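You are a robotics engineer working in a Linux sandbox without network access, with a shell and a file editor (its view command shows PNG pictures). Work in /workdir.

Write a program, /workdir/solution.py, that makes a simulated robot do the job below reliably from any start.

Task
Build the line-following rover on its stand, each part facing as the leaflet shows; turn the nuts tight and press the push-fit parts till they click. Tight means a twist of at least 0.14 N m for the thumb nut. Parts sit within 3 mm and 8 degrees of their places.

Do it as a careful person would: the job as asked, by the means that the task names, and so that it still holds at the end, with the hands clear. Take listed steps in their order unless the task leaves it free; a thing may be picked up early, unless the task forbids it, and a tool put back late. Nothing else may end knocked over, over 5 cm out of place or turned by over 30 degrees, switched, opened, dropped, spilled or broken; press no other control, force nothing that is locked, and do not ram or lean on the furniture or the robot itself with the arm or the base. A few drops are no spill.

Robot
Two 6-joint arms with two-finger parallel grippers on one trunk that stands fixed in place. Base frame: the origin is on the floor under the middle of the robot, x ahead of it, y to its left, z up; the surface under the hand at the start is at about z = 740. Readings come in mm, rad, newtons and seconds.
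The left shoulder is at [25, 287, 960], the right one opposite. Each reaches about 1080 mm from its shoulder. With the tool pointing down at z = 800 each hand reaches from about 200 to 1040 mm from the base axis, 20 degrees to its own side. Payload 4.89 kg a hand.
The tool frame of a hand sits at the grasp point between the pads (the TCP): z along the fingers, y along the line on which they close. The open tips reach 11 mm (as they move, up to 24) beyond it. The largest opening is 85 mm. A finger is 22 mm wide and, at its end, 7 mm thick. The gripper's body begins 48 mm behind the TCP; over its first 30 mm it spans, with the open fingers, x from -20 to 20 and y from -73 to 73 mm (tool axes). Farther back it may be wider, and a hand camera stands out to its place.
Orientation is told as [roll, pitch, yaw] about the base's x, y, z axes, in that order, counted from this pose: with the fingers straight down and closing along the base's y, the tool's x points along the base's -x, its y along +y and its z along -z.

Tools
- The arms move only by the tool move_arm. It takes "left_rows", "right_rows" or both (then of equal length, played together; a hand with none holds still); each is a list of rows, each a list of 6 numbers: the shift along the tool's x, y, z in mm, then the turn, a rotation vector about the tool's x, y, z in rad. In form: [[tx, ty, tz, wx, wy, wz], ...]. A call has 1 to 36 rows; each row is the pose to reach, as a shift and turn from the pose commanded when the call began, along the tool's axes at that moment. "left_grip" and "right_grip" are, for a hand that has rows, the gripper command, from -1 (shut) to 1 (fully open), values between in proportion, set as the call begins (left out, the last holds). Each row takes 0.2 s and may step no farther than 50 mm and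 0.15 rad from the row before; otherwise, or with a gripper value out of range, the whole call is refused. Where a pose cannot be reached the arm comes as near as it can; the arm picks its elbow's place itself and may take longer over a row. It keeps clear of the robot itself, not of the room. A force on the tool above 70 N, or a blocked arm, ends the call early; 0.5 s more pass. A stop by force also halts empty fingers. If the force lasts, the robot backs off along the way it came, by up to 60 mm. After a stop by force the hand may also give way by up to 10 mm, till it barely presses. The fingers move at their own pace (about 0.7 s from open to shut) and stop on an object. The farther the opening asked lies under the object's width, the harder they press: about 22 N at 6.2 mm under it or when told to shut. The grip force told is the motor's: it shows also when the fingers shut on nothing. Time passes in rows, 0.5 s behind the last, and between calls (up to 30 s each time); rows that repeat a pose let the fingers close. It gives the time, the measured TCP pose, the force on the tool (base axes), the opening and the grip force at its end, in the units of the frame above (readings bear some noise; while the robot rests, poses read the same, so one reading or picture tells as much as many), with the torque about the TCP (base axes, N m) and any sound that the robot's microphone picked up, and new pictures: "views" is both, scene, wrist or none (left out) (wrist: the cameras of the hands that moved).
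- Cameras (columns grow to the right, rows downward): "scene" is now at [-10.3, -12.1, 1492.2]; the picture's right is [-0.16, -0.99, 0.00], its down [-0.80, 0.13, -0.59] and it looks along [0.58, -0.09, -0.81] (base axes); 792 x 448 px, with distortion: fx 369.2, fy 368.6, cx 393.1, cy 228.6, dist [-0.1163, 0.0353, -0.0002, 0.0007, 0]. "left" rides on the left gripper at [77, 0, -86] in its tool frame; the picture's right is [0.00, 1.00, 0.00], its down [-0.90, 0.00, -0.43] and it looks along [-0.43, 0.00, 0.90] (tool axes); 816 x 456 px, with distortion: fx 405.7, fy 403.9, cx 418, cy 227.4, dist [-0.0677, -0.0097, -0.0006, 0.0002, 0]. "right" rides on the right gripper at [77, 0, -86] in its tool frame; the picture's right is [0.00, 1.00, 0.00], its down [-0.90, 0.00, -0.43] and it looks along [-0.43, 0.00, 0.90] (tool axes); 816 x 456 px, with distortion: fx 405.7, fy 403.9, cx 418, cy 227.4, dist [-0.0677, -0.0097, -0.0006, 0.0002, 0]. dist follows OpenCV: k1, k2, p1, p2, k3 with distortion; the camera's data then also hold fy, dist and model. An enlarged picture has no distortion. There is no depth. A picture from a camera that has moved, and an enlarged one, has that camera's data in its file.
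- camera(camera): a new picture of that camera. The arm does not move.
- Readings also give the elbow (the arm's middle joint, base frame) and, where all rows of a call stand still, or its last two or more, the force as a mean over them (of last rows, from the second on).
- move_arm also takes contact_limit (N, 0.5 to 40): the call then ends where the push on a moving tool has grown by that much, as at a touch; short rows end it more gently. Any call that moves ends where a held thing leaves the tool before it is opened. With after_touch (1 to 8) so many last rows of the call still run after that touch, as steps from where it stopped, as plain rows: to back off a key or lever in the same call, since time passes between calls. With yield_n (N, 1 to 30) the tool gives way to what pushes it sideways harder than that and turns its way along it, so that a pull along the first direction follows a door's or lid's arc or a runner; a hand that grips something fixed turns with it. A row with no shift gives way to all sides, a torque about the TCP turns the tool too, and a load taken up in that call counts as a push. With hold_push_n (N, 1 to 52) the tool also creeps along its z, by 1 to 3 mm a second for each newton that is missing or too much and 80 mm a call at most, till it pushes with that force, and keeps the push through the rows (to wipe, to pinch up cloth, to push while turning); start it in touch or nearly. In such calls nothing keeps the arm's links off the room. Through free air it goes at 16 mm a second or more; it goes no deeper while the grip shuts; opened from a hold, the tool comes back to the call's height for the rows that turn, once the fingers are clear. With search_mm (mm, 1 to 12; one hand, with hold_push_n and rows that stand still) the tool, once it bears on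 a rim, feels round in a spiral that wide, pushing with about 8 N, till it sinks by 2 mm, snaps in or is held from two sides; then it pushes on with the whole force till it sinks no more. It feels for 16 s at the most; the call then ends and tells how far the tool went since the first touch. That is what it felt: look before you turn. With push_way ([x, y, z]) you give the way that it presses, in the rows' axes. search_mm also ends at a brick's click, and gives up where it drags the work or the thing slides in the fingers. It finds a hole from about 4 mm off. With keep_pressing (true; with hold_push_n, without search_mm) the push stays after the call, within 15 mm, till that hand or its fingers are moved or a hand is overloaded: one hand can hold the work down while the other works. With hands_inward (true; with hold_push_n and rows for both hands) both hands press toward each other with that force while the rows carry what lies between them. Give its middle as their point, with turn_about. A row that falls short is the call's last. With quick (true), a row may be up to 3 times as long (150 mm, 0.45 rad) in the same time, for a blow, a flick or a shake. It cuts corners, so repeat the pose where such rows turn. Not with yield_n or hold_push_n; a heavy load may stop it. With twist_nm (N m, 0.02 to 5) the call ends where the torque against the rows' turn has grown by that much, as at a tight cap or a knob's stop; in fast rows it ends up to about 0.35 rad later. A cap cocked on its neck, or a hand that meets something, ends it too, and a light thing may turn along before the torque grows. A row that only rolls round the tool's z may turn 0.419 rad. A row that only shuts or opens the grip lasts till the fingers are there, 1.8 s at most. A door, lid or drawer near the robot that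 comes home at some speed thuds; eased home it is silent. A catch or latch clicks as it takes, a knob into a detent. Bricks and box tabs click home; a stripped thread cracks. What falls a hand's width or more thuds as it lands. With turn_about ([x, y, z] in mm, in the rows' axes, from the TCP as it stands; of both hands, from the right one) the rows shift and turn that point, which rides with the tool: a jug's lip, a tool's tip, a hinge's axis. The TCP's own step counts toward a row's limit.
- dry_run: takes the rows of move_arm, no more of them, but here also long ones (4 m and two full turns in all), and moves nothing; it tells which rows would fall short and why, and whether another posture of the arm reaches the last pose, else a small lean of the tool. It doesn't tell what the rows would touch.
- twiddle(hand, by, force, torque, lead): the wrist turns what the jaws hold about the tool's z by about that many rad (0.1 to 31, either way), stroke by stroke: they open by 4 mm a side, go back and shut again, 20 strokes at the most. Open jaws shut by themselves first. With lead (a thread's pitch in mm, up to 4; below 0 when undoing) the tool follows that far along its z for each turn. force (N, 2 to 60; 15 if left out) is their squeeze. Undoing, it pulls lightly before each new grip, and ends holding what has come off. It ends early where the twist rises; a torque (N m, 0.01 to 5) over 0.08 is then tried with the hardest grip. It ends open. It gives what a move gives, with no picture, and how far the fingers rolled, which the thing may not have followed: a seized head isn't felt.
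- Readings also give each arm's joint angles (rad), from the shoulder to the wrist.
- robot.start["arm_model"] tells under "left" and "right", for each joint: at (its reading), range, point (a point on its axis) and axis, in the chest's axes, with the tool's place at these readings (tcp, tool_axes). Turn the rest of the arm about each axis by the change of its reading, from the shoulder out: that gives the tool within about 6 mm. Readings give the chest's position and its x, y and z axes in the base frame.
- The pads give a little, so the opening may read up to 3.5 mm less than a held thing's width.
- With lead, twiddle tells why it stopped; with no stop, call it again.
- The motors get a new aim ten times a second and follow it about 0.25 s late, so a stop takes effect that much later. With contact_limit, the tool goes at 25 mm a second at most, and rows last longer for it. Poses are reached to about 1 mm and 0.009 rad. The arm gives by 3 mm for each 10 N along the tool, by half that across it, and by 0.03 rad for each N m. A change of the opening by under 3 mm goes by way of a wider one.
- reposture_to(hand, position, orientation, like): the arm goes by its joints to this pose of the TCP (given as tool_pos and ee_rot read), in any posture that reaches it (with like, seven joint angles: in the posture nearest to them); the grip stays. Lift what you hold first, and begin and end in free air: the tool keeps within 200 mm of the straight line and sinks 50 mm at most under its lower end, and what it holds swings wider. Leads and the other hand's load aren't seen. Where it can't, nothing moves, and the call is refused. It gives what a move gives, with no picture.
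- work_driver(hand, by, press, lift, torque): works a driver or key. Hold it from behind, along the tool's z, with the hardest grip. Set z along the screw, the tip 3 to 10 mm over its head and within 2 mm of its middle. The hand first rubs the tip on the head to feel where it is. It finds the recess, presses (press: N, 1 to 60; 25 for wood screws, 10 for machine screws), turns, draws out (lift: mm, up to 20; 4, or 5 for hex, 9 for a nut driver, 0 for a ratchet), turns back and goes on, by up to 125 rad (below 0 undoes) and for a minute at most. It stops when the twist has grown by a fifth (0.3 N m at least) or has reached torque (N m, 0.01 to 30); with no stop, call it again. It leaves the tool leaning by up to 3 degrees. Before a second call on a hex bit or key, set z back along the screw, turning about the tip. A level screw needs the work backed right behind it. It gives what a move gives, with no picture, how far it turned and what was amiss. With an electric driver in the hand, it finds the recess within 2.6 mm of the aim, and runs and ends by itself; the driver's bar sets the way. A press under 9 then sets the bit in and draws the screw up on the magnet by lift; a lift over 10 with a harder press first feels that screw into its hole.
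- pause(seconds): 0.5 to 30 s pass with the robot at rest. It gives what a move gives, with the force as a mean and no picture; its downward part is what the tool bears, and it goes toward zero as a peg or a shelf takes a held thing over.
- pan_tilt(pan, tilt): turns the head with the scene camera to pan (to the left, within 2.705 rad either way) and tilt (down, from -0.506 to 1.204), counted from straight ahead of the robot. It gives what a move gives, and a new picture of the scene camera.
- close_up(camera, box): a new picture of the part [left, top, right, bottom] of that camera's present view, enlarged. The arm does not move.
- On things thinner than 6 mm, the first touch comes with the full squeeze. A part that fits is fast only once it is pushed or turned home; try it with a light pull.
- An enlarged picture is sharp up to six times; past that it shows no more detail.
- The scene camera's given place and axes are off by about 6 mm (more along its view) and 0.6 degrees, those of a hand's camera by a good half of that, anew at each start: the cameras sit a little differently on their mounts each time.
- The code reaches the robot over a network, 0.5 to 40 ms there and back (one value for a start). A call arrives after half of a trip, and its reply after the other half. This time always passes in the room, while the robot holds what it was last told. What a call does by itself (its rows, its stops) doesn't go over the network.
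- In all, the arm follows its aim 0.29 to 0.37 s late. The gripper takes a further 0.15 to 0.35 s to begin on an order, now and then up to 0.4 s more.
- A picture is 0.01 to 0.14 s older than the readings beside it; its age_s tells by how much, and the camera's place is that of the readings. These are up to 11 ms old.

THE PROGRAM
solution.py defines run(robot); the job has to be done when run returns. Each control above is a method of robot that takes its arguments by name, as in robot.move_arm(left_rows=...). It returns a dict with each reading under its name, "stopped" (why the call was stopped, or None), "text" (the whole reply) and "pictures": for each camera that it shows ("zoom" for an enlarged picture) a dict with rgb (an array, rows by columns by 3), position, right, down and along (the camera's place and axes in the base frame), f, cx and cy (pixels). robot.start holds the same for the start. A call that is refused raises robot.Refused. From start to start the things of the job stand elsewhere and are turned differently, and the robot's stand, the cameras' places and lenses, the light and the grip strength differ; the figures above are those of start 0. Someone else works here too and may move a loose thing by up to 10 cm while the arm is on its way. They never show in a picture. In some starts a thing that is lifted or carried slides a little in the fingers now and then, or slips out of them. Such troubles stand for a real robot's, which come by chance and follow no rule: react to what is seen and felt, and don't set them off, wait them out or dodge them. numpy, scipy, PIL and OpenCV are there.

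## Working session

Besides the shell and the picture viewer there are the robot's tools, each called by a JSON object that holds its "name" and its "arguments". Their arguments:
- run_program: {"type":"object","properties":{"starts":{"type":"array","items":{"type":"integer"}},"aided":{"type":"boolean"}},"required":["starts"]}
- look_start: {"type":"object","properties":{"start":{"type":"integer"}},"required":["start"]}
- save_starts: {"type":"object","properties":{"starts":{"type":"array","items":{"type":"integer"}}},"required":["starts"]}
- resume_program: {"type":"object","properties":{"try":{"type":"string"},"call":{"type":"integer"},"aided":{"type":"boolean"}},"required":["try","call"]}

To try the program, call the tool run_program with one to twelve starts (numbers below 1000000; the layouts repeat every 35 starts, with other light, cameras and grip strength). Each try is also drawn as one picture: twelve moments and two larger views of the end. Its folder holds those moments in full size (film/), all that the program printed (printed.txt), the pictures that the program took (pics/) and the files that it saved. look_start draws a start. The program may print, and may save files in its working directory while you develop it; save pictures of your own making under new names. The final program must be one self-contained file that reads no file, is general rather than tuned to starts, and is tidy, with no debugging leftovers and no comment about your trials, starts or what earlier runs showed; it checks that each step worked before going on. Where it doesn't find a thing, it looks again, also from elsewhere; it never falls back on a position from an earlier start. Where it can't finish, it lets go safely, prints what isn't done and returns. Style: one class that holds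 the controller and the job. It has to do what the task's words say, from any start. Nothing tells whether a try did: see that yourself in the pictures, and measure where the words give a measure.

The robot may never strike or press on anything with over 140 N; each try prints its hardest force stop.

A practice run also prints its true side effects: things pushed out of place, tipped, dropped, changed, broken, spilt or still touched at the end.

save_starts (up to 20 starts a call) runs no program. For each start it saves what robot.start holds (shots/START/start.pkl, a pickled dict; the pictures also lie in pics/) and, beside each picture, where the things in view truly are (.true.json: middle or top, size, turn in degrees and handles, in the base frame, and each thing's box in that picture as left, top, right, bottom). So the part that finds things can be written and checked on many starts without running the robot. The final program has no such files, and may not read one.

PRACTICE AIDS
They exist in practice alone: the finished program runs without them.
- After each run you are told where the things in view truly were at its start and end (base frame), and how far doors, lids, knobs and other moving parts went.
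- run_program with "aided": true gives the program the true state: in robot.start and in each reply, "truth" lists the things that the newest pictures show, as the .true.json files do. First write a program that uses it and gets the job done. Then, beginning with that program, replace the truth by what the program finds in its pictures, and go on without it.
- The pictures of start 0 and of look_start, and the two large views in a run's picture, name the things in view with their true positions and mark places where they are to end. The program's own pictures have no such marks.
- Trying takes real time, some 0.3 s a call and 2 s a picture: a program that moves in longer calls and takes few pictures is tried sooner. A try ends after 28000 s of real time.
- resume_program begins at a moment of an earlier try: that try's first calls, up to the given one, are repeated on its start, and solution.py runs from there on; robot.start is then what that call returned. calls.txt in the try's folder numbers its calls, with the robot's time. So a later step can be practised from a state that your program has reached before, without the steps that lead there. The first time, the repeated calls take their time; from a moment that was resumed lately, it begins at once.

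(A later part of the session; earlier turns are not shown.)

View /workdir/runs/026_start3/film.png

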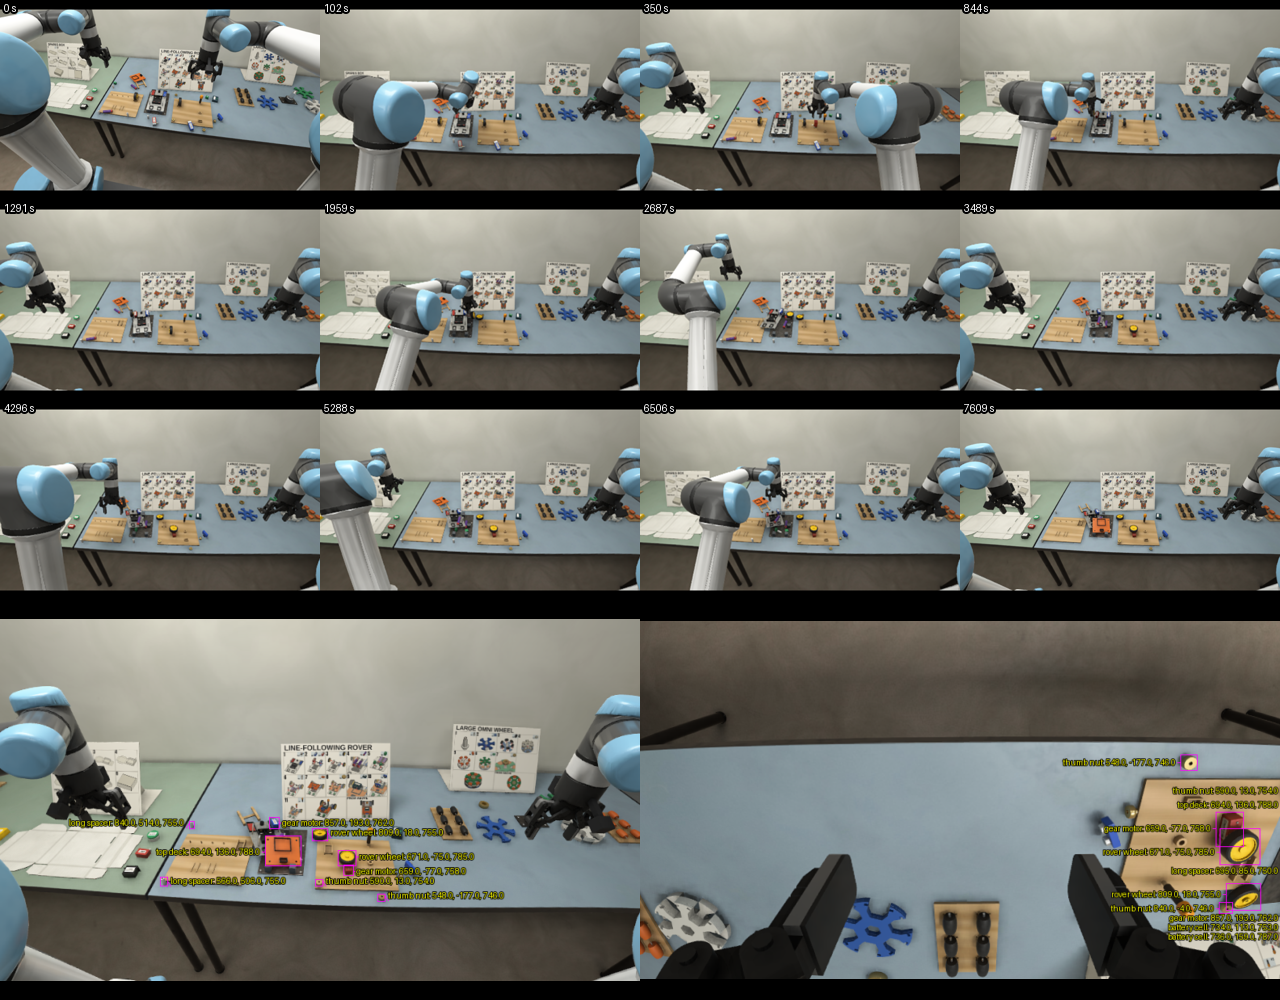

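```bash
cd /workdir && wc -l src/*.py && ls runs | tail -20
```

```text
    64 src/a_geom.py
   149 src/b_shape.py
   173 src/c_parts.py
   154 src/d_arm.py
   427 src/e_vision.py
   935 src/f_job.py
  1902 total
024_start10
024_start12
024_start13
024_start15
024_start16
024_start18
024_start19
024_start3
024_start6
025_start8
026_start0
026_start10
026_start12
026_start13
026_start15
026_start16
026_start18
026_start19
026_start3
026_start6
```

```bash
cd /workdir && cat src/f_job.py
```

```text
# ---------------------------------------------------------------- the job

HEADROOM = 105.0                    # above the table, nothing loose reaches this high
WORK_AREA = (65, -45, 0), (305, 480)  # its middle in the chassis' frame, and half its length and width
ON_LEVEL = stiffness((20, 20, 1), (0.005, 0.005, 0.2))
IN_STAND = stiffness((1.5, 1.5, 0.2), (0.002, 0.002, 0.015))
ROOM = 0.7                          # the least room that the fingers need
TIGHT = 0.2                         # the twist in N m at which a nut is surely tight
ATTEMPTS = 20                       # how often a step is begun afresh


class RoverBuilder:
    """Moves the arms, keeps track of where everything is, and builds the rover."""

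    def __init__(self, robot):
        self.robot, self.state = robot, robot.start
        self.mounts = {hand: HAND_CAMERA for hand in SIDE}
        self.table = 740.0
        self.bases = {}      # the chassis and, once it is on, the deck, each with the parts fitted to it
        self.furniture = []  # the stand, the boards, the deck's rest and the leaflet
        self.loose = []      # the parts that lie about
        self.load = None     # the part in a hand, with its pose in the tool's frame
        self.astray = []     # the parts that have gone, each where it was last seen or felt
        self.mishaps = []    # the hands and tool poses with which this step has failed so far
        self.phantoms = []   # things that seemed to be parts, but not from near
        self.owed = 0        # how many clicks or tight twists are lacking for all fitted parts to be fast
        self.popped = False  # whether something has been heard to pop out of its seat during this step
        self.grips = {}      # for each kind of part, the ways to hold it
        self.done, self.to_do = [], list(STEPS)

    # ------------------------------------------------------------ moving

    def tool(self, hand):
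        axes = Rotation.from_euler('xyz', self.state[hand + '_ee_rot']).as_matrix() @ downward()
        return pose(self.state[hand + '_tool_pos'], axes)

    def width(self, hand):
        return self.state[hand + '_width']

    def play(self, hand, poses, opening=None, **options):
        """Moves through poses, counted from where the hand stands. False if something stopped it."""
        if opening is not None:
            options[hand + '_grip'] = float(np.clip(2 * opening / OPEN - 1, -1, 1))
        base = self.tool(hand)
        for first in range(0, len(poses), 22):
            batch = poses[first:first + 22]
            steps = [inverse(base) @ goal for goal in batch]
            rows = [np.round(np.r_[step[:3, 3], turn_vector(step[:3, :3])], 5).tolist() for step in steps]
            self.state, base = self.robot.move_arm(**{hand + '_rows': rows}, **options), batch[-1]
            self.listen()
            if self.state['stopped']:
                return False
        return True

    def listen(self):
        heard = ' '.join(line for line in self.state['text'].splitlines() if line.startswith('heard'))
        self.owed += heard.count('pop') - heard.count('snap')
        self.popped |= 'pop' in heard

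    def move(self, hand, goal, opening=None, stride=40.0, **options):
        return self.play(hand, path(hand, self.tool(hand), goal, stride) + [goal], opening, **options)

    def stay(self, hand, rows, opening=None, **options):
        return self.play(hand, [self.tool(hand)] * rows, opening, **options)

    def home_in(self, hand, goal, within):
        """Moves gently to a pose and takes out what is left of the error."""
        for _ in range(5):
            shift, angle = gap(self.tool(hand), goal)
            if shift < within and angle < 0.006:
                break
            if not self.move(hand, goal, stride=10, contact_limit=6):
                return False
        return True

    def force(self, hand):
        return np.array(self.state.get(hand + '_mean force', self.state[hand + '_wrist_force']))

    def resistance(self, hand, way):
        return -self.force(hand) @ way

    def nudge(self, hand, shift):
        self.play(hand, [shifted(self.tool(hand), shift)] * 3)

    def advance(self, hand, way, length, most):
        """Feels its way forward by `length`, or until a click, a pop or a resistance of `most`.

        It gives way to what pushes it sideways, and at the end it takes the push off.
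        """
        start, owed, free = self.tool(hand), self.owed, 2
        for _ in range(50):
            left = length - (self.tool(hand) - start)[:3, 3] @ way
            if left < 0.5 or self.owed != owed or self.resistance(hand, way) > most or self.dropped(hand):
                break
            if free < 2 or left < 2:
                aside = self.force(hand) + way * self.resistance(hand, way)
                self.nudge(hand, way * max(most / 20, 0.6) + aside / 10 * (np.linalg.norm(aside) > 1.5))
                free = free + 1 if self.resistance(hand, way) < 1.2 else 0
                continue
            end, rows, free = shifted(self.tool(hand), way * left), [], 0
            while left > 0:
                left = max(left - np.clip(left / 8, 0.7, 3), 0)
                rows.append(shifted(end, -way * left))
            if self.play(hand, rows, contact_limit=2.5):
                break
        for _ in range(4):
            if self.resistance(hand, way) > 2.5:
                self.nudge(hand, -way * self.resistance(hand, way) / 4)

    def travel(self, hand, goal, opening=None):
        """Goes to a pose by a way that keeps clear of everything."""
        start, cloud = self.tool(hand), self.obstacles()
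        span = (0, OPEN) if opening is not None else (self.width(hand),) * 2
        far = np.hypot(*(goal - start)[:2, 3]) > 70
        floors = self.table, self.table + far * (30 if self.load else HEADROOM - 15), self.table

        def room(tool, floor):
            return clearance(hand, tool, span, cloud, floor, self.load) if reachable(hand, tool, 3) else -99

        enough, best, most = min(15, room(start, self.table) - 2, room(goal, self.table) - 2), None, -np.inf
        for rise, back in sorted(itertools.product((0, 30, 60, 110, 180, 260), (0, 70, 160)), key=sum):
            height = max(start[2, 3], goal[2, 3]) + rise
            up, over = (shifted(p, (height - p[2, 3]) * Z - back * X) for p in (start, goal))
            legs = [path(hand, a, b, 20 if self.load else 40) for a, b in ((start, up), (up, over), (over, goal))]
            least = [min(room(tool, floor) for tool in leg) for leg, floor in zip(legs, floors)]
            merit = min(least[0] - min(enough, 0), *least[1:])
            if merit > most:
                best, most = legs[0] + legs[1] + legs[2], merit
            if merit >= max(enough, 0):
                break
        if most >= min(enough, 3) and self.play(hand, best + [goal] * 2, opening) and gap(self.tool(hand), goal)[0] < 10:
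            return True
        self.mishaps.append((hand, goal))
        return False

    def back_off(self, hand, length=55):
        return self.move(hand, self.tool(hand) @ pose(-length * Z), stride=20)

    def park(self, hand):
        goal = pose((480, SIDE[hand] * 500, 1080), downward())
        if gap(self.tool(hand), goal)[0] > 20 and not self.travel(hand, goal, OPEN):
            raise RuntimeError(f'the {hand} arm finds no way back')

    def use(self, hand):
        """Makes room for one hand by parking the other."""
        self.park('left' if hand == 'right' else 'right')

    # ------------------------------------------------------------ what is where

    @property
    def chassis(self):
        return self.bases['chassis'].pose

    def fixed(self):
        return list(self.bases.values()) + self.furniture

    def known(self, without=None):
        return self.fixed() + [t for t in self.loose if t is not without]

    def screens(self, part):
        """The things that may hide a part."""
        return [t for t in self.known(part) if t.kind not in BOARDS.values()
                and np.hypot(*(t.pose - part.pose)[:2, 3]) < size_of(t.body) + 120]

    def forget(self, part):
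        self.loose = [t for t in self.loose if t is not part]

    def obstacles(self, things=None):
        things = self.known() if things is None else things
        points = np.concatenate([np.empty((0, 3))] + [apply(t.pose, t.body.skin) for t in things])
        return cloud_of(points[points[:, 2] > self.table + 2])

    def relief(self, things, middle, extent):
        """A grid over an area, each point raised to the top of the things there."""
        lines = [np.arange(-half, half + 1, 6.0) + centre for centre, half in zip(middle, extent)]
        grid = np.stack(np.meshgrid(*lines, self.table, indexing='ij'), -1)[:, :, 0]
        points = self.obstacles(things).data
        cells = np.round((points[:, :2] - grid[0, 0, :2]) / 6).astype(int)
        inside = ((cells >= 0) & (cells < grid.shape[:2])).all(1)
        np.maximum.at(grid[..., 2], tuple(cells[inside].T), points[inside, 2])
        return grid

    def floors(self, point, radius):
        """The heights at which something may rest near a point."""
        tops = self.relief([t for t in self.fixed() if t.kind is not LEAFLET], point, (radius, radius))[..., 2]
        low, high = np.percentile(tops, (5, 90))
        high = max(high, low + min(radius / 6, 12))
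        return np.linspace(low, high, int((high - low) / 5 + 0.5) + 1)

    def track(self, base, views, part):
        """Finds again where the rover is, which has some play in its stand. A part may hide some of it."""
        views = [screened(view, [part], base.body) for view in views]
        change = refine(base.body, base.pose, views, (3, 1.5, 0.8), IN_STAND)[0] @ inverse(base.pose)
        for each in self.bases.values():
            each.pose = change @ each.pose

    def missing(self, part):
        return sum(step.kind is part for step in self.to_do) - sum(t.kind is part for t in self.loose)

    # ------------------------------------------------------------ looking

    def picture(self, camera, centre, half):
        """An enlarged picture about a pixel, `half` rows up and down, with its camera's pose as given."""
        size = np.array(self.robot.start['pictures'][camera]['rgb'].shape[1::-1])
        half = size * np.clip(half / size[1], 0.1, 0.5)
        centre = np.clip(centre, half, size - half)
        frame_box = [int(round(v)) for v in np.r_[centre - half, centre + half]]
        picture = self.robot.close_up(camera=camera, box=frame_box)['pictures']['zoom']
        axes = Rotation.from_matrix(np.transpose([picture[way] for way in ('right', 'down', 'along')])).as_matrix()
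        return picture, pose(picture['position'], axes)

    def look(self, hand, point, radius, screens=()):
        """A view of what lies within a radius of a point, by a hand's camera from where it stands."""
        lens, tool = self.robot.start['pictures'][hand], self.tool(hand)
        local = apply(inverse(tool @ self.mounts[hand]), point)
        scale = lens['f'] / local[2]
        picture, given = self.picture(hand, local[:2] * scale + (lens['cx'], lens['cy']), radius * scale)
        tool[:3, :3] = given[:3, :3] @ HAND_CAMERA[:3, :3].T
        view = make_view(picture, tool @ self.mounts[hand],
                         [(shape(fingers(self.width(hand)), 50), tool)] + [(t.body, t.pose) for t in screens])
        view.tool = tool
        return view

    def go_and_look(self, hand, point, radius, cost, ranges=(220, 290, 370), without=None):
        """Looks at a point from the place that costs least and gives a free sight. None if there is none."""
        others = [t for t in self.known(without) if np.hypot(*(t.pose[:3, 3] - point)[:2]) < size_of(t.body) + 120]
        cloud, options = self.obstacles(), []
        for far, yaw, lean in itertools.product(ranges, np.arange(-4, 4) * np.pi / 4, (0.35, 0, -0.3, -0.6)):
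            axes = downward(yaw, lean)
            tool = pose(point - axes @ apply(HAND_CAMERA, far * Z), axes)
            if reachable(hand, tool):
                options.append((cost(tool, axes @ HAND_CAMERA[:3, 2]) + (far - ranges[0]) / 250, tool))

        def hindrance(tool):
            if clearance(hand, tool, (OPEN, OPEN), cloud, self.table + HEADROOM - 20, least=20) < 20:
                return np.inf
            eye = apply(tool, HAND_CAMERA[:3, 3])
            depths = [cast(t.body, apply(inverse(t.pose), eye), unit([point - eye]) @ t.pose[:3, :3]).min() for t in others]
            return 2.0 * (min(depths, default=np.inf) < np.linalg.norm(point - eye) - 15)

        self.use(hand)
        tool = cheapest(options, hindrance)[1]
        if tool is None or not self.travel(hand, tool, OPEN):
            return None
        return self.look(hand, point, radius, self.screens(without) if without else ())

    def look_anew(self, hand, point, radius, views, axis=None, **options):
        """Adds a view of a point from a direction unlike those of the views so far, and roughly along an axis."""
        roll = posture(hand, self.tool(hand)).roll
        wanted = 0.75 if len(views) < 2 else 1.3

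        def cost(tool, sight):
            novelty = min((np.arccos(np.clip(sight @ unit(point - v.eye), -1, 1)) for v in views), default=wanted)
            slant = np.arccos(-sight[2])
            return (3 * max(wanted - novelty, 0) + 0.1 * abs(posture(hand, tool).roll - roll)
                    + abs(slant - 0.45) * (1.0 if len(views) < 2 else 0.2)
                    + (0 if axis is None else 6 * max(0.65 - abs(sight @ axis), 0)))

        view = self.go_and_look(hand, point, radius, cost, **options)
        if view:
            views.append(view)
        return view

    def hand_for(self, point):
        return 'left' if point[1] > 0 else 'right'

    # ------------------------------------------------------------ getting to know the room

    def find_stand(self):
        """Finds the chassis and the leaflet, roughly, with the head's camera."""
        square = resting_turns(CHASSIS, np.arange(-0.3, 0.31, 0.1))
        for pan in (0.0, 0.35, -0.35):
            self.state = self.robot.pan_tilt(pan=pan, tilt=0.8)
            lens = self.state['pictures']['scene']
            view = make_view(*self.picture('scene', np.array([lens['cx'], lens['cy']]), 0.4 * lens['f']))
            guesses = search(CHASSIS, between_boards(view, self.table + 8) + 50 * X, [view], 70,
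                             [self.table + TABLE_BELOW_CHASSIS - 3], square, keep=3)
            best = max((rate(CHASSIS.body, refine(CHASSIS.body, guess, [view], (8, 4, 2), ON_LEVEL)[0], [view])
                        for guess in guesses), key=lambda fit: fit.total)
            if best.share > FOUND:
                break
        else:
            raise RuntimeError('the chassis is nowhere to be seen')
        self.bases['chassis'] = thing(CHASSIS, best.pose)
        behind = apply(self.chassis, (250, -110, 0))
        self.state = self.robot.pan_tilt(pan=float(np.arctan2(behind[1], behind[0])), tilt=0.65)
< truncated lines 289-652 >
...      self.astray.append(thing(self.load.kind, self.tool(hand) @ self.load.pose))
        self.load = None
        self.back_off(hand, 25)

    def put_down(self, hand, place):
        """Sets the held part down at a pose, or failing that, right below where it is."""
        goal = place @ inverse(self.load.pose)
        if self.holding(hand) and self.travel(hand, shifted(goal, 20 * Z)):
            self.move(hand, shifted(goal, -4 * Z), stride=3, contact_limit=3)
        elif self.holding(hand):
            self.move(hand, shifted(self.tool(hand), (self.table - self.tool(hand)[2, 3]) * Z), stride=5, contact_limit=3)
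        if self.holding(hand):
            self.let_go(hand, 10)
        else:
            self.lose(hand)

    def put_aside(self, hand):
        """Sets the held part down in a free place, turned as it is."""
        part = thing(self.load.kind, self.tool(hand) @ self.load.pose)
        axes, cloud = part.pose[:3, :3], self.obstacles()
        places = [pose(spot + Z * lowest(part.body, axes), axes) for spot in self.free_spots(part, ())]
        self.put_down(hand, min(places, default=part.pose, key=lambda place: self.hardship(
            hand, shifted(place, 3 * Z) @ inverse(self.load.pose), (self.width(hand), self.width(hand) + 10), cloud)))

    def aim(self, hand, step, place):
        """Finds the held part and its base in one view. Gives the tool's pose for the part's place on that base."""
        load, base = self.load, self.bases[step.on]
        view = self.look(hand, apply(self.tool(hand), load.pose[:3, 3]), max(45, 0.8 * size_of(load.body)),
                         [t for t in self.bases.values() if t is not base])
        belief = stiffness((0.6, 0.15, 0.6), (0.01, 0.03, 0.01), view.tool[:3, :3])
        fit = rate(load.body, refine(load.body, view.tool @ load.pose, [view], (2, 1.2, 0.7), belief)[0], [view])
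        belief = stiffness((8, 0.15, 8), (0.01, 0.3, 0.01), view.tool[:3, :3])
        slid = rate(load.body, refine(load.body, view.tool @ load.pose, [view], (9, 5, 2.5, 1.2, 0.7), belief)[0], [view])
        if slid.total > fit.total + 0.1 * fit.amount:
            fit = slid
        load.pose = inverse(view.tool) @ nearest_alike(load.kind, fit.pose, view.tool @ load.pose)
        self.track(base, [view], thing(load.kind, fit.pose))
        return base.pose @ place @ inverse(load.pose)

    def short(self, hand, step):
        """How far the held part is felt to be from home."""
        return (self.seat_of(step) - self.tool(hand) @ self.load.pose)[:3, 3] @ self.way(step)

    def insert(self, hand, step, goal):
        """Feels the held part past its seat's rim, the tool's pose at home being `goal`. False if it won't go in."""
        part, way, owed = step.kind, self.way(step), self.owed
        inside, most = (part.engage - 5.5, 2.7) if part is WHEEL else (part.engage - 2, 5.5)
        for peck in range(10):
            aside = turn(way * 2.4 * peck) @ np.cross(way, X) * 0.45 * np.sqrt(peck)
            if self.short(hand, step) < part.engage + 1:
                self.nudge(hand, way * (self.short(hand, step) - part.engage - 2))
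            self.home_in(hand, shifted(goal, aside - way * (part.engage + 2)), 0.35)
            self.advance(hand, way, self.short(hand, step) - inside + 1.5, most)
            if self.dropped(hand) or self.owed > owed:
                break
            if self.owed < owed or self.short(hand, step) < inside:
                return True
        return False

    def tighten(self, hand, step):
        """Turns the held nut, which sits on its stud, until the twist says that it is tight."""
        nut = apply(self.tool(hand), self.load.pose[:3, 3])
        place = np.r_[nut[:2], self.seat_of(step)[2, 3] + 0.7 + tip(self.load.grip.width)]
        self.stay(hand, 1, self.load.grip.width + 8)
        for _ in range(6):
            axes = self.tool(hand)[:3, :3]
            self.home_in(hand, pose(place, between(axes[:, 2], -Z) @ axes), 0.5)
            self.state = self.robot.twiddle(hand=hand, by=25, lead=0.05, torque=TIGHT)
            self.listen()
            if 'torque asked for' in self.state['text']:
                self.owed -= 1
                break

    def seat(self, hand, step, place):
        """Takes the held part to its seat, given on its base, and puts it in. True if it is then fast there."""
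        part, base = step.kind, self.bases[step.on]
        for attempt in range(3):
            hover = shifted(base.pose @ place @ inverse(self.load.pose), -self.way(step) * (part.engage + 8))
            if self.dropped(hand) or self.owed > due(part):
                break
            arrived = self.move(hand, hover, stride=8) if attempt else self.travel(hand, hover)
            if not arrived or self.dropped(hand):
                break
            if self.insert(hand, step, self.aim(hand, step, place)):
                return self.finish(hand, step)
        if self.holding(hand):
            self.mishaps.append((hand, hover))
            self.move(hand, shifted(self.tool(hand), -10 * self.way(step)), stride=5)
            self.put_aside(hand)
        else:
            self.lose(hand)
        return False

    def finish(self, hand, step):
        """Takes the held part, which is past its seat's rim, home and lets it go. True if it is then fast there.

        A wheel is let go just short of home and prodded, for in a firm grip it would lever its motor out.
        """
        part, way = step.kind, self.way(step)
        if part.push and self.owed > 0:
            self.advance(hand, way, self.short(hand, step) + (-3 if part is WHEEL else 6), part.push)
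        elif not part.push:
            self.advance(hand, way, self.short(hand, step) + 2, 5 if part is NUT else 8)
        if part is NUT and self.holding(hand):
            self.tighten(hand, step)
        felt_home = self.holding(hand) and not due(part) and self.short(hand, step) < 2.5
        part = self.let_go(hand, 10 if part is NUT else 4.5)
        self.stay(hand, 1, OPEN)
        view = self.look(hand, part.pose[:3, 3], 1.2 * size_of(part.body) + 20, self.bases.values())
        return self.secure(part, step, [view], -0.05 if felt_home else FOUND / 2)

    def prod(self, step, part):
        """Presses the part of a step home with the shut finger tips."""
        plan, way = self.plan_prod(step, self.known(part)), self.way(step)
        if plan:
            hand, before = plan[0], shifted(plan[1], -15 * way)
            self.use(hand)
            self.stay(hand, 1, 0)
            if self.travel(hand, before):
                self.advance(hand, way, 21, step.kind.push)
                self.move(hand, before, stride=10)
                self.back_off(hand)

    def refasten(self, steps, middle, part, due):
        """Presses the parts of some steps home, nearest to a point first, while over `due` clicks are lacking."""
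        for step in sorted(steps, key=lambda s: (s.kind is WHEEL, np.linalg.norm(self.seat_of(s)[:3, 3] - middle))):
            if step.kind.push and self.owed > due:
                self.prod(step, part)

    def secure(self, part, step, views, least=FOUND / 2):
        """Checks that a part is fast and sits true in its seat, pressing home what lacks its click. True if so."""
        base, middle = self.bases[step.on], self.seat_of(step)[:3, 3]
        for pressed in range(3):
            self.track(base, views, part)
            sight = between(Z, middle - views[0].eye)
            belief = stiffness((2, 2, 0.15 if len(views) < 2 else 2), 0.05, sight)
            fit = rate(part.body, refine(part.body, self.seat_of(step), views, (3, 1.5, 0.8), belief)[0], views)
            shift, angle = difference(part.kind, fit.pose, self.seat_of(step))
            there = fit.share > least
            if there and shift < 2.4 and angle < 0.11 and (self.owed <= 0 or (pressed > 1 and part.kind.push)):
                return self.accept(part, step, fit.pose)
            if pressed == 2 or not ((self.popped or part.kind.push) and (there or self.owed <= 0 or not pressed)):
                break
            self.refasten([step] + (self.done if self.popped else []), middle, part, 0)
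            views = []
            for _ in range(2):
                self.look_anew(self.hand_for(middle), middle, 1.2 * size_of(part.body) + 20, views, without=part)
        return part.kind.push > 0 and self.owed <= 0 and self.accept(part, step, self.seat_of(step))

    def accept(self, part, step, place):
        """Counts a part to the rover."""
        self.forget(part)
        if step.kind is DECK:
            self.bases['deck'] = thing(DECK, pose(place[:3, 3], between(place[:3, 2], Z) @ place[:3, :3]))
        else:
            base = self.bases[step.on]
            base.body = shape(base.body.solids + moved(part.body.solids, step.pose), base.body.spacing)
        return True

    def relay(self, part, avoid):
        """Moves a loose part to a free place. False if no hand can take it."""
        things = self.known(part)
        plan = self.plan_relay(part, things, avoid, False) or self.plan_relay(part, things, avoid, True)
        if plan and self.grasp(part, plan):
            self.lift(plan.hand)
            self.put_down(plan.hand, shifted(plan.goal, -3 * Z))
        return plan is not None

    def shove(self, part, avoid):
        """Pushes a loose part to where there is more room. False if no hand can."""
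        plan = self.plan_shove(part, self.known(part), avoid)
        if plan is None:
            return False
        hand, start = plan.push.hand, plan.push.start
        self.use(hand)
        if self.travel(hand, start @ pose(-40 * Z), 0):
            if self.move(hand, start, stride=5, contact_limit=4):
                self.move(hand, shifted(start, plan.way * (plan.length + 3)), stride=2, contact_limit=8)
                part.pose = shifted(part.pose, (self.tool(hand) - start)[:3, 3] * (1, 1, 0))
                self.nudge(hand, -2 * plan.way)
            self.mishaps.append((hand, start))
            self.back_off(hand)
        return True

    # ------------------------------------------------------------ building

    def seat_of(self, step):
        return self.bases[step.on].pose @ step.pose

    def way(self, step):
        return self.bases[step.on].pose[:3, :3] @ step.way

    def entered(self, part, step):
        """Whether a part is in its seat at least part of the way."""
        offset, way = (self.seat_of(step) - part.pose)[:3, 3], self.way(step)
        return (np.linalg.norm(np.cross(offset, way)) < 4 and offset @ way < max(step.kind.engage - 1, 4)
                and difference(part.kind, part.pose, self.seat_of(step))[1] < 0.3)

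    def make_way(self, part, step, plan):
        """Moves what keeps a part from going straight to its seat: a thing in the way, or the part itself.

        The plan, if any, takes no heed of loose things. False if nothing needs to be moved.
        """
        at_seat = []
        at_part = sorted((t for t in self.loose if t is not part and gap(t.pose, part.pose)[0] < size_of(t.body) + 90),
                         key=lambda t: gap(t.pose, part.pose)[0])
        if plan:
            hand, grip, way = plan.hand, plan.grip, self.way(step)
            at_part = self.in_the_way(part, hand, plan.place @ grip.tool, 0 * Z, (grip.width, plan.opening))
            at_seat = self.in_the_way(part, hand, plan.goal @ grip.tool, way * (step.kind.engage + 6),
                                      (grip.width, grip.width + 4.5), thing(part.kind, inverse(grip.tool)))
            if part.kind is WHEEL and (prod := self.plan_prod(step, self.fixed())):
                at_seat += self.in_the_way(part, *prod, 20 * way, (0, 10))
            if not at_seat + at_part:
                return False
        avoid = [self.seat_of(step)[:3, 3], part.pose[:3, 3]]
        for shift, others in ((self.relay, at_seat or [part] + at_part), (self.shove, at_seat or [part])):
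            for other in others:
                if (other is not part and not self.confirm(other)) or shift(other, avoid):
                    return True
        raise RuntimeError(f'no hand finds a way to take the {part.kind.name}')

    def work_on(self, part, step):
        """Brings a part that has just been located nearer to being fitted. True once it is."""
        entered = self.entered(part, step)
        if entered and self.secure(part, step, part.views):
            return True
        plan = self.plan_seating(part, step, self.known(part)) or self.plan_seating(part, step, self.fixed())
        if self.make_way(part, step, plan) or not self.grasp(part, plan):
            return False
        if entered and not part.kind.push:
            self.advance(plan.hand, self.way(step), 4, 5)
            if self.short(plan.hand, step) < step.kind.engage - 2:
                return self.finish(plan.hand, step)
        self.owed = due(step.kind)
        self.lift(plan.hand, -self.way(step) if entered else Z)
        return self.seat(plan.hand, step, inverse(self.bases[step.on].pose) @ plan.goal)

    def do(self, step):
        """Does one step of the leaflet, starting afresh whenever something goes amiss."""
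        middle, untouched = self.seat_of(step)[:3, 3], list(self.loose)
        self.owed, self.popped = due(step.kind), False
        self.mishaps, self.phantoms = [], []
        for _ in range(ATTEMPTS):
            self.refasten(self.done, middle, None, due(step.kind))
            while self.astray:
                part = self.astray.pop()
                self.hunt(part.kind, part.pose[:3, 3])
            if all(t.kind is not step.kind for t in self.loose):
                self.phantoms = []
                self.hunt(step.kind, middle)
            part = min((t for t in self.loose if t.kind is step.kind), default=None,
                       key=lambda t: (any(t is u for u in untouched), np.linalg.norm(t.pose[:3, 3] - middle)))
            if part is None:
                break
            if self.confirm(part) and self.work_on(part, step):
                return True
        return False

    def withdraw(self):
        """Sets down what a hand may still hold and takes both hands clear."""
        for hand in SIDE:
            if self.holding(hand):
                self.put_aside(hand)
        self.load = None
        for hand in SIDE:
            self.park(hand)

    def build(self):
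        try:
            self.survey()
            while self.to_do and self.do(self.to_do[0]):
                self.done.append(self.to_do.pop(0))
        except (RuntimeError, self.robot.Refused) as error:
            print('Stopped:', error)
        try:
            self.withdraw()
        except (RuntimeError, self.robot.Refused) as error:
            print('The hands are not clear:', error)
        print('Not done: ' + ', '.join(step.kind.name for step in self.to_do) if self.to_do else 'The rover is built.')


def run(robot):
    RoverBuilder(robot).build()
```

```bash
cd /workdir && sed -n 285,480p src/f_job.py
```

```text
            raise RuntimeError('the chassis is nowhere to be seen')
        self.bases['chassis'] = thing(CHASSIS, best.pose)
        behind = apply(self.chassis, (250, -110, 0))
        self.state = self.robot.pan_tilt(pan=float(np.arctan2(behind[1], behind[0])), tilt=0.65)
        view = make_view(*self.picture('scene', np.array([lens['cx'], lens['cy']]), 0.45 * lens['f']))
        leaflet = search(LEAFLET, behind, [view], 170, [self.table], resting_turns(LEAFLET, np.arange(-0.8, 0.81, 0.1)))[0]
        self.furniture = [thing(LEAFLET, refine(LEAFLET.body, leaflet, [view], (24, 12, 6), ON_LEVEL)[0])]

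    def calibrate(self, hand):
        """Measures how a hand's camera sits on its mount by looking at the chassis from several sides."""
        views = []
        for ranges in ((190, 240, 300), (260, 330, 400)):
            for yaw, lean in ((0, 0.35), (0, -0.6), (0.8, 0), (1.6, -0.3), (-0.8, 0.35), (-1.6, -0.3), (-2.4, 0.35)):
                wanted = pose(axes=downward(yaw * SIDE[hand], lean))
                views.append(self.go_and_look(hand, apply(self.chassis, (5, 0, 0)), 200,
                                              lambda tool, sight: gap(tool, wanted)[1], ranges))
            found = true_mount([view for view in views if view], self.mounts[hand], self.chassis)
            if found:
                self.mounts[hand], self.bases['chassis'].pose = found
                self.table = self.chassis[2, 3] - TABLE_BELOW_CHASSIS
                return
        raise RuntimeError(f'the {hand} camera gets too few views of the chassis')

    def sweep(self, hand, slant=0.0):
        """Views from above of a hand's side of the work area."""
        views = []
        for row, x in enumerate((265, 140, 15, -110)):
            for y in (140, 350)[::1 if row % 2 else -1]:
                point = apply(self.chassis, (x, SIDE[hand] * y, -TABLE_BELOW_CHASSIS))
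                views.append(self.go_and_look(hand, point, 400, lambda tool, sight: abs(np.arccos(-sight[2]) - slant)
                                              + gap(tool, pose(axes=downward(0, 0.35 - slant)))[1], (320, 400, 480)))
        return [view for view in views if view]

    def find_furniture(self, views):
        leaflet = self.furniture[0]
        leaflet.pose = refine(LEAFLET.body, leaflet.pose, views, (12, 6, 3), ON_LEVEL)[0]
        self.furniture.append(thing(STAND, self.chassis))
        for side, part in BOARDS.items():
            near = apply(self.chassis, (-50, side * 244, -24))
            chosen = sorted(views, key=lambda view: np.linalg.norm(view.eye - near))[:5]
            guess = search(part, near, chosen, 60, [self.table], resting_turns(part, np.arange(-0.3, 0.31, 0.05)))[0]
            self.furniture.append(thing(part, refine(part.body, guess, chosen, (10, 5, 2), ON_LEVEL)[0]))

    def find_deck_rest(self, views, middle, extent):
        """Finds the wooden rest, which may be hidden under the deck in part or wholly."""
        decks, fits = [t for t in self.loose if t.kind is DECK], []
        places = spots(DECK_REST, views, self.known(), middle, extent, [self.table + 12], 4)
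        for place in places + [t.pose[:3, 3] for t in decks]:
            chosen = [screened(view, decks) for view in best_views(views, place, 30)]
            if chosen:
                guess = search(DECK_REST, place, chosen, 65, [self.table], resting_turns(DECK_REST))[0]
                fits.append(rate(DECK_REST.body, refine(DECK_REST.body, guess, chosen, (6, 3, 1.5), ON_LEVEL)[0], chosen))
        fits.sort(key=lambda fit: 0.3 * fit.amount - fit.total)
        self.furniture += [thing(DECK_REST, fit.pose) for fit in fits[:1]]

    def identify(self, part, views, places, count, reach=None):
        """Tries the part at some places in turn; gives up to `count` new things that are well borne out."""
        size, fits, found = size_of(part.body), [], []
        for tried, place in enumerate(places):
            chosen = best_views(views, place, min(size, 30))
            if chosen:
                guesses = search(part, place, chosen, reach or 8 + 0.5 * size, self.floors(place, size + (reach or 0)),
                                 resting_turns(part), tilts=1, keep=3)
                fits += settle(part, guesses, chosen)[:1]
            found = []
            for fit in sorted(fits, key=lambda fit: -fit.share):
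                if fit.share > FOUND and len(found) < count and self.vacant(part, fit.pose, found):
                    found.append(thing(part, fit.pose, share=fit.share))
            if len(found) == count and found[-1].share > CERTAIN - 0.02 * tried:
                break
        return found

    def vacant(self, part, place, others):
        """Whether a part at a pose would be clear of the known things and of some others."""
        core = apply(place, part.body.centre[:1])
        others = self.known() + others + [t for t in self.phantoms if t.kind is part]
        return all(distance(t.body.solids, apply(inverse(t.pose), core))[0] > 1.5 for t in others)

    def find_parts(self, part, views, middle, extent):
        """Adds to the loose parts the missing ones of a kind that the views show within an area."""
        count = self.missing(part)
        if count > 0:
            heights = self.table + np.array([12] + [32] * (part in (SONAR, WHEEL, SPACER)) + [72] * (part is MAST))
            places = spots(part, views, self.known(), middle, extent, heights, 6 * count + 4)
            self.loose += self.identify(part, views, places, count)

    def survey(self):
        for hand in SIDE:
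            self.park(hand)
        self.find_stand()
        views = []
        for hand in ('right', 'left'):
            self.calibrate(hand)
            views += self.sweep(hand)
        self.find_furniture(views)
        middle, extent = apply(self.chassis, WORK_AREA[0]), WORK_AREA[1]
        self.find_parts(DECK, views, middle, extent)
        self.find_deck_rest(views, middle, extent)
        for part in (CONTROLLER, RED_MOTOR, BLUE_MOTOR, SONAR, WHEEL, CELL, MAST, SENSOR, NUT, SPACER):
            self.find_parts(part, views, middle, extent)

    def locate(self, part):
        """Looks closely at a loose part until its pose is beyond doubt. False if it is not there."""
        kind_, size = part.kind, size_of(part.body)
        hand, near, views = self.hand_for(part.pose[:3, 3]), part.pose[:3, 3], []
        for _ in range(6):
            axis = part.pose[:3, 1] if kind_ is WHEEL and views else None
            if not self.look_anew(hand, near, 1.2 * size + 16, views, axis, without=part):
                break
            if len(views) < 2:
                continue
            guesses = search(kind_, near, views[-3:], 18, self.floors(near, size), resting_turns(kind_), tilts=2)
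            fits = settle(kind_, guesses + [part.pose], views, (size / 5 + 2, size / 10 + 1, 1.5, 0.8))
            part.pose, part.views = fits[0].pose, views
            if fits[0].share < FOUND and len(views) > 2:
                return False
            if kind_ is WHEEL:
                sided = by_its_hole(part.pose, views)
                if sided is None:
                    continue
                fits = settle(kind_, [sided], views, (1.5, 0.8))
                part.pose = fits[0].pose
            if fits[0].share > FOUND and all(fits[0].total - fit.total > min(0.06 * fits[0].total, 25) for fit in fits[1:]):
                return True
        return len(views) > 1 and fits[0].share > FOUND

    def confirm(self, part):
        """Locates a loose part; one that is not there counts as gone astray."""
        if self.locate(part):
            return True
        self.forget(part)
        self.phantoms.append(part)
        self.astray.append(part)
        return False

    def hunt(self, part, near):
        """Looks for a missing part about a place, and then all over the work area from above and aslant."""
        near, views = np.r_[near[:2], self.table + 10], []
        for _ in range(3):
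            self.look_anew(self.hand_for(near), near, 170, views, ranges=(340, 420))
        self.find_parts(part, views, near, (170, 170))
        if self.missing(part) > 0:
            self.loose += self.identify(part, views, [near], 1, reach=50)
        for slant in (0.0, 0.7):
            if self.missing(part) > 0:
                views = self.sweep('left', slant) + self.sweep('right', slant)
                self.find_parts(part, views, apply(self.chassis, WORK_AREA[0]), np.add(WORK_AREA[1], 90))
            if self.missing(part) > 0:
                tiles = apply(self.chassis, list(itertools.product((-80, 0, 80), (-40, 40), [0])))
                self.loose += self.identify(part, views, tiles, 1, reach=55)

    # ------------------------------------------------------------ planning

    def hardship(self, hand, tool, opening, cloud, way_in=(0, 0, 0)):
        """What it costs in room and reach to work at a tool pose that is reached from above or along `way_in`."""
        before = shifted(tool, -np.array(way_in))
        room = clearance(hand, tool, opening, cloud, self.table, most=4, least=ROOM) if reachable(hand, tool) else 0
        if room > ROOM and np.any(way_in):
            room = clearance(hand, before, opening, cloud, self.table, most=room, least=ROOM)
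        if room < ROOM or not all(reachable(hand, p) for p in (tool @ pose(-55 * Z), shifted(before, 20 * Z))):
            return np.inf
        stance = posture(hand, tool)
        failures = sum(h == hand and (gap(p, tool) < np.array([65, 0.2])).all() for h, p in self.mishaps)
        return (3 * (1 - room / 4) ** 2 + max(1 - stance.spare / 70, 0) + max(abs(stance.roll) - 2.2, 0)
                + 0.001 * np.hypot(*(tool[:2, 3] - (60, SIDE[hand] * 420))) + 2 * failures)

    def plan(self, part, things, goals, way_in=(0, 0, 0), play=4.5, awkward=False):
        """The best way to take a loose part from among some things and bring it to one of its goals, or None.

        `goals` gives for a grip the (cost, pose) pairs of where the part may go.
        """
        if (part.kind.name, awkward) not in self.grips:
            self.grips[part.kind.name, awkward] = grips(part.kind, awkward)
        places, cloud, options = np.array(look_alikes(part.kind, part.pose)), self.obstacles(things), []
        for grip in self.grips[part.kind.name, awkward]:
            tools = places @ grip.tool
            costs = 1.5 * lean_of(tools) ** 2 + 2 * slope_of(tools)
            takes = [(costs[i] + more, (places[i], min(grip.width + spread, OPEN)))
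                     for i in np.nonzero((lean_of(tools) < 1.1) & (slope_of(tools) < 0.55))[0]
                     for spread, more in ((13, 0), (7, 0.6), (4, 1.8))]
            ends = takes and goals(grip)
            if ends:
                least = sum(min(cost for cost, _ in pairs) for pairs in (takes, ends))
                options += [(grip.cost + least, Record(hand=hand, grip=grip, takes=takes, ends=ends, least=least))
                            for hand in SIDE]

        def extra(plan):
            hand, grip = plan.hand, plan.grip
            cost, take = cheapest(plan.takes, lambda take: self.hardship(
                hand, take[0] @ grip.tool, (grip.width, take[1]), cloud))
            if take is None:
                return np.inf
            plan.place, plan.opening = take
            more, plan.goal = cheapest(plan.ends, lambda goal: self.hardship(
                hand, goal @ grip.tool, (grip.width, grip.width + play), cloud, way_in))
            return cost + more - plan.least
```

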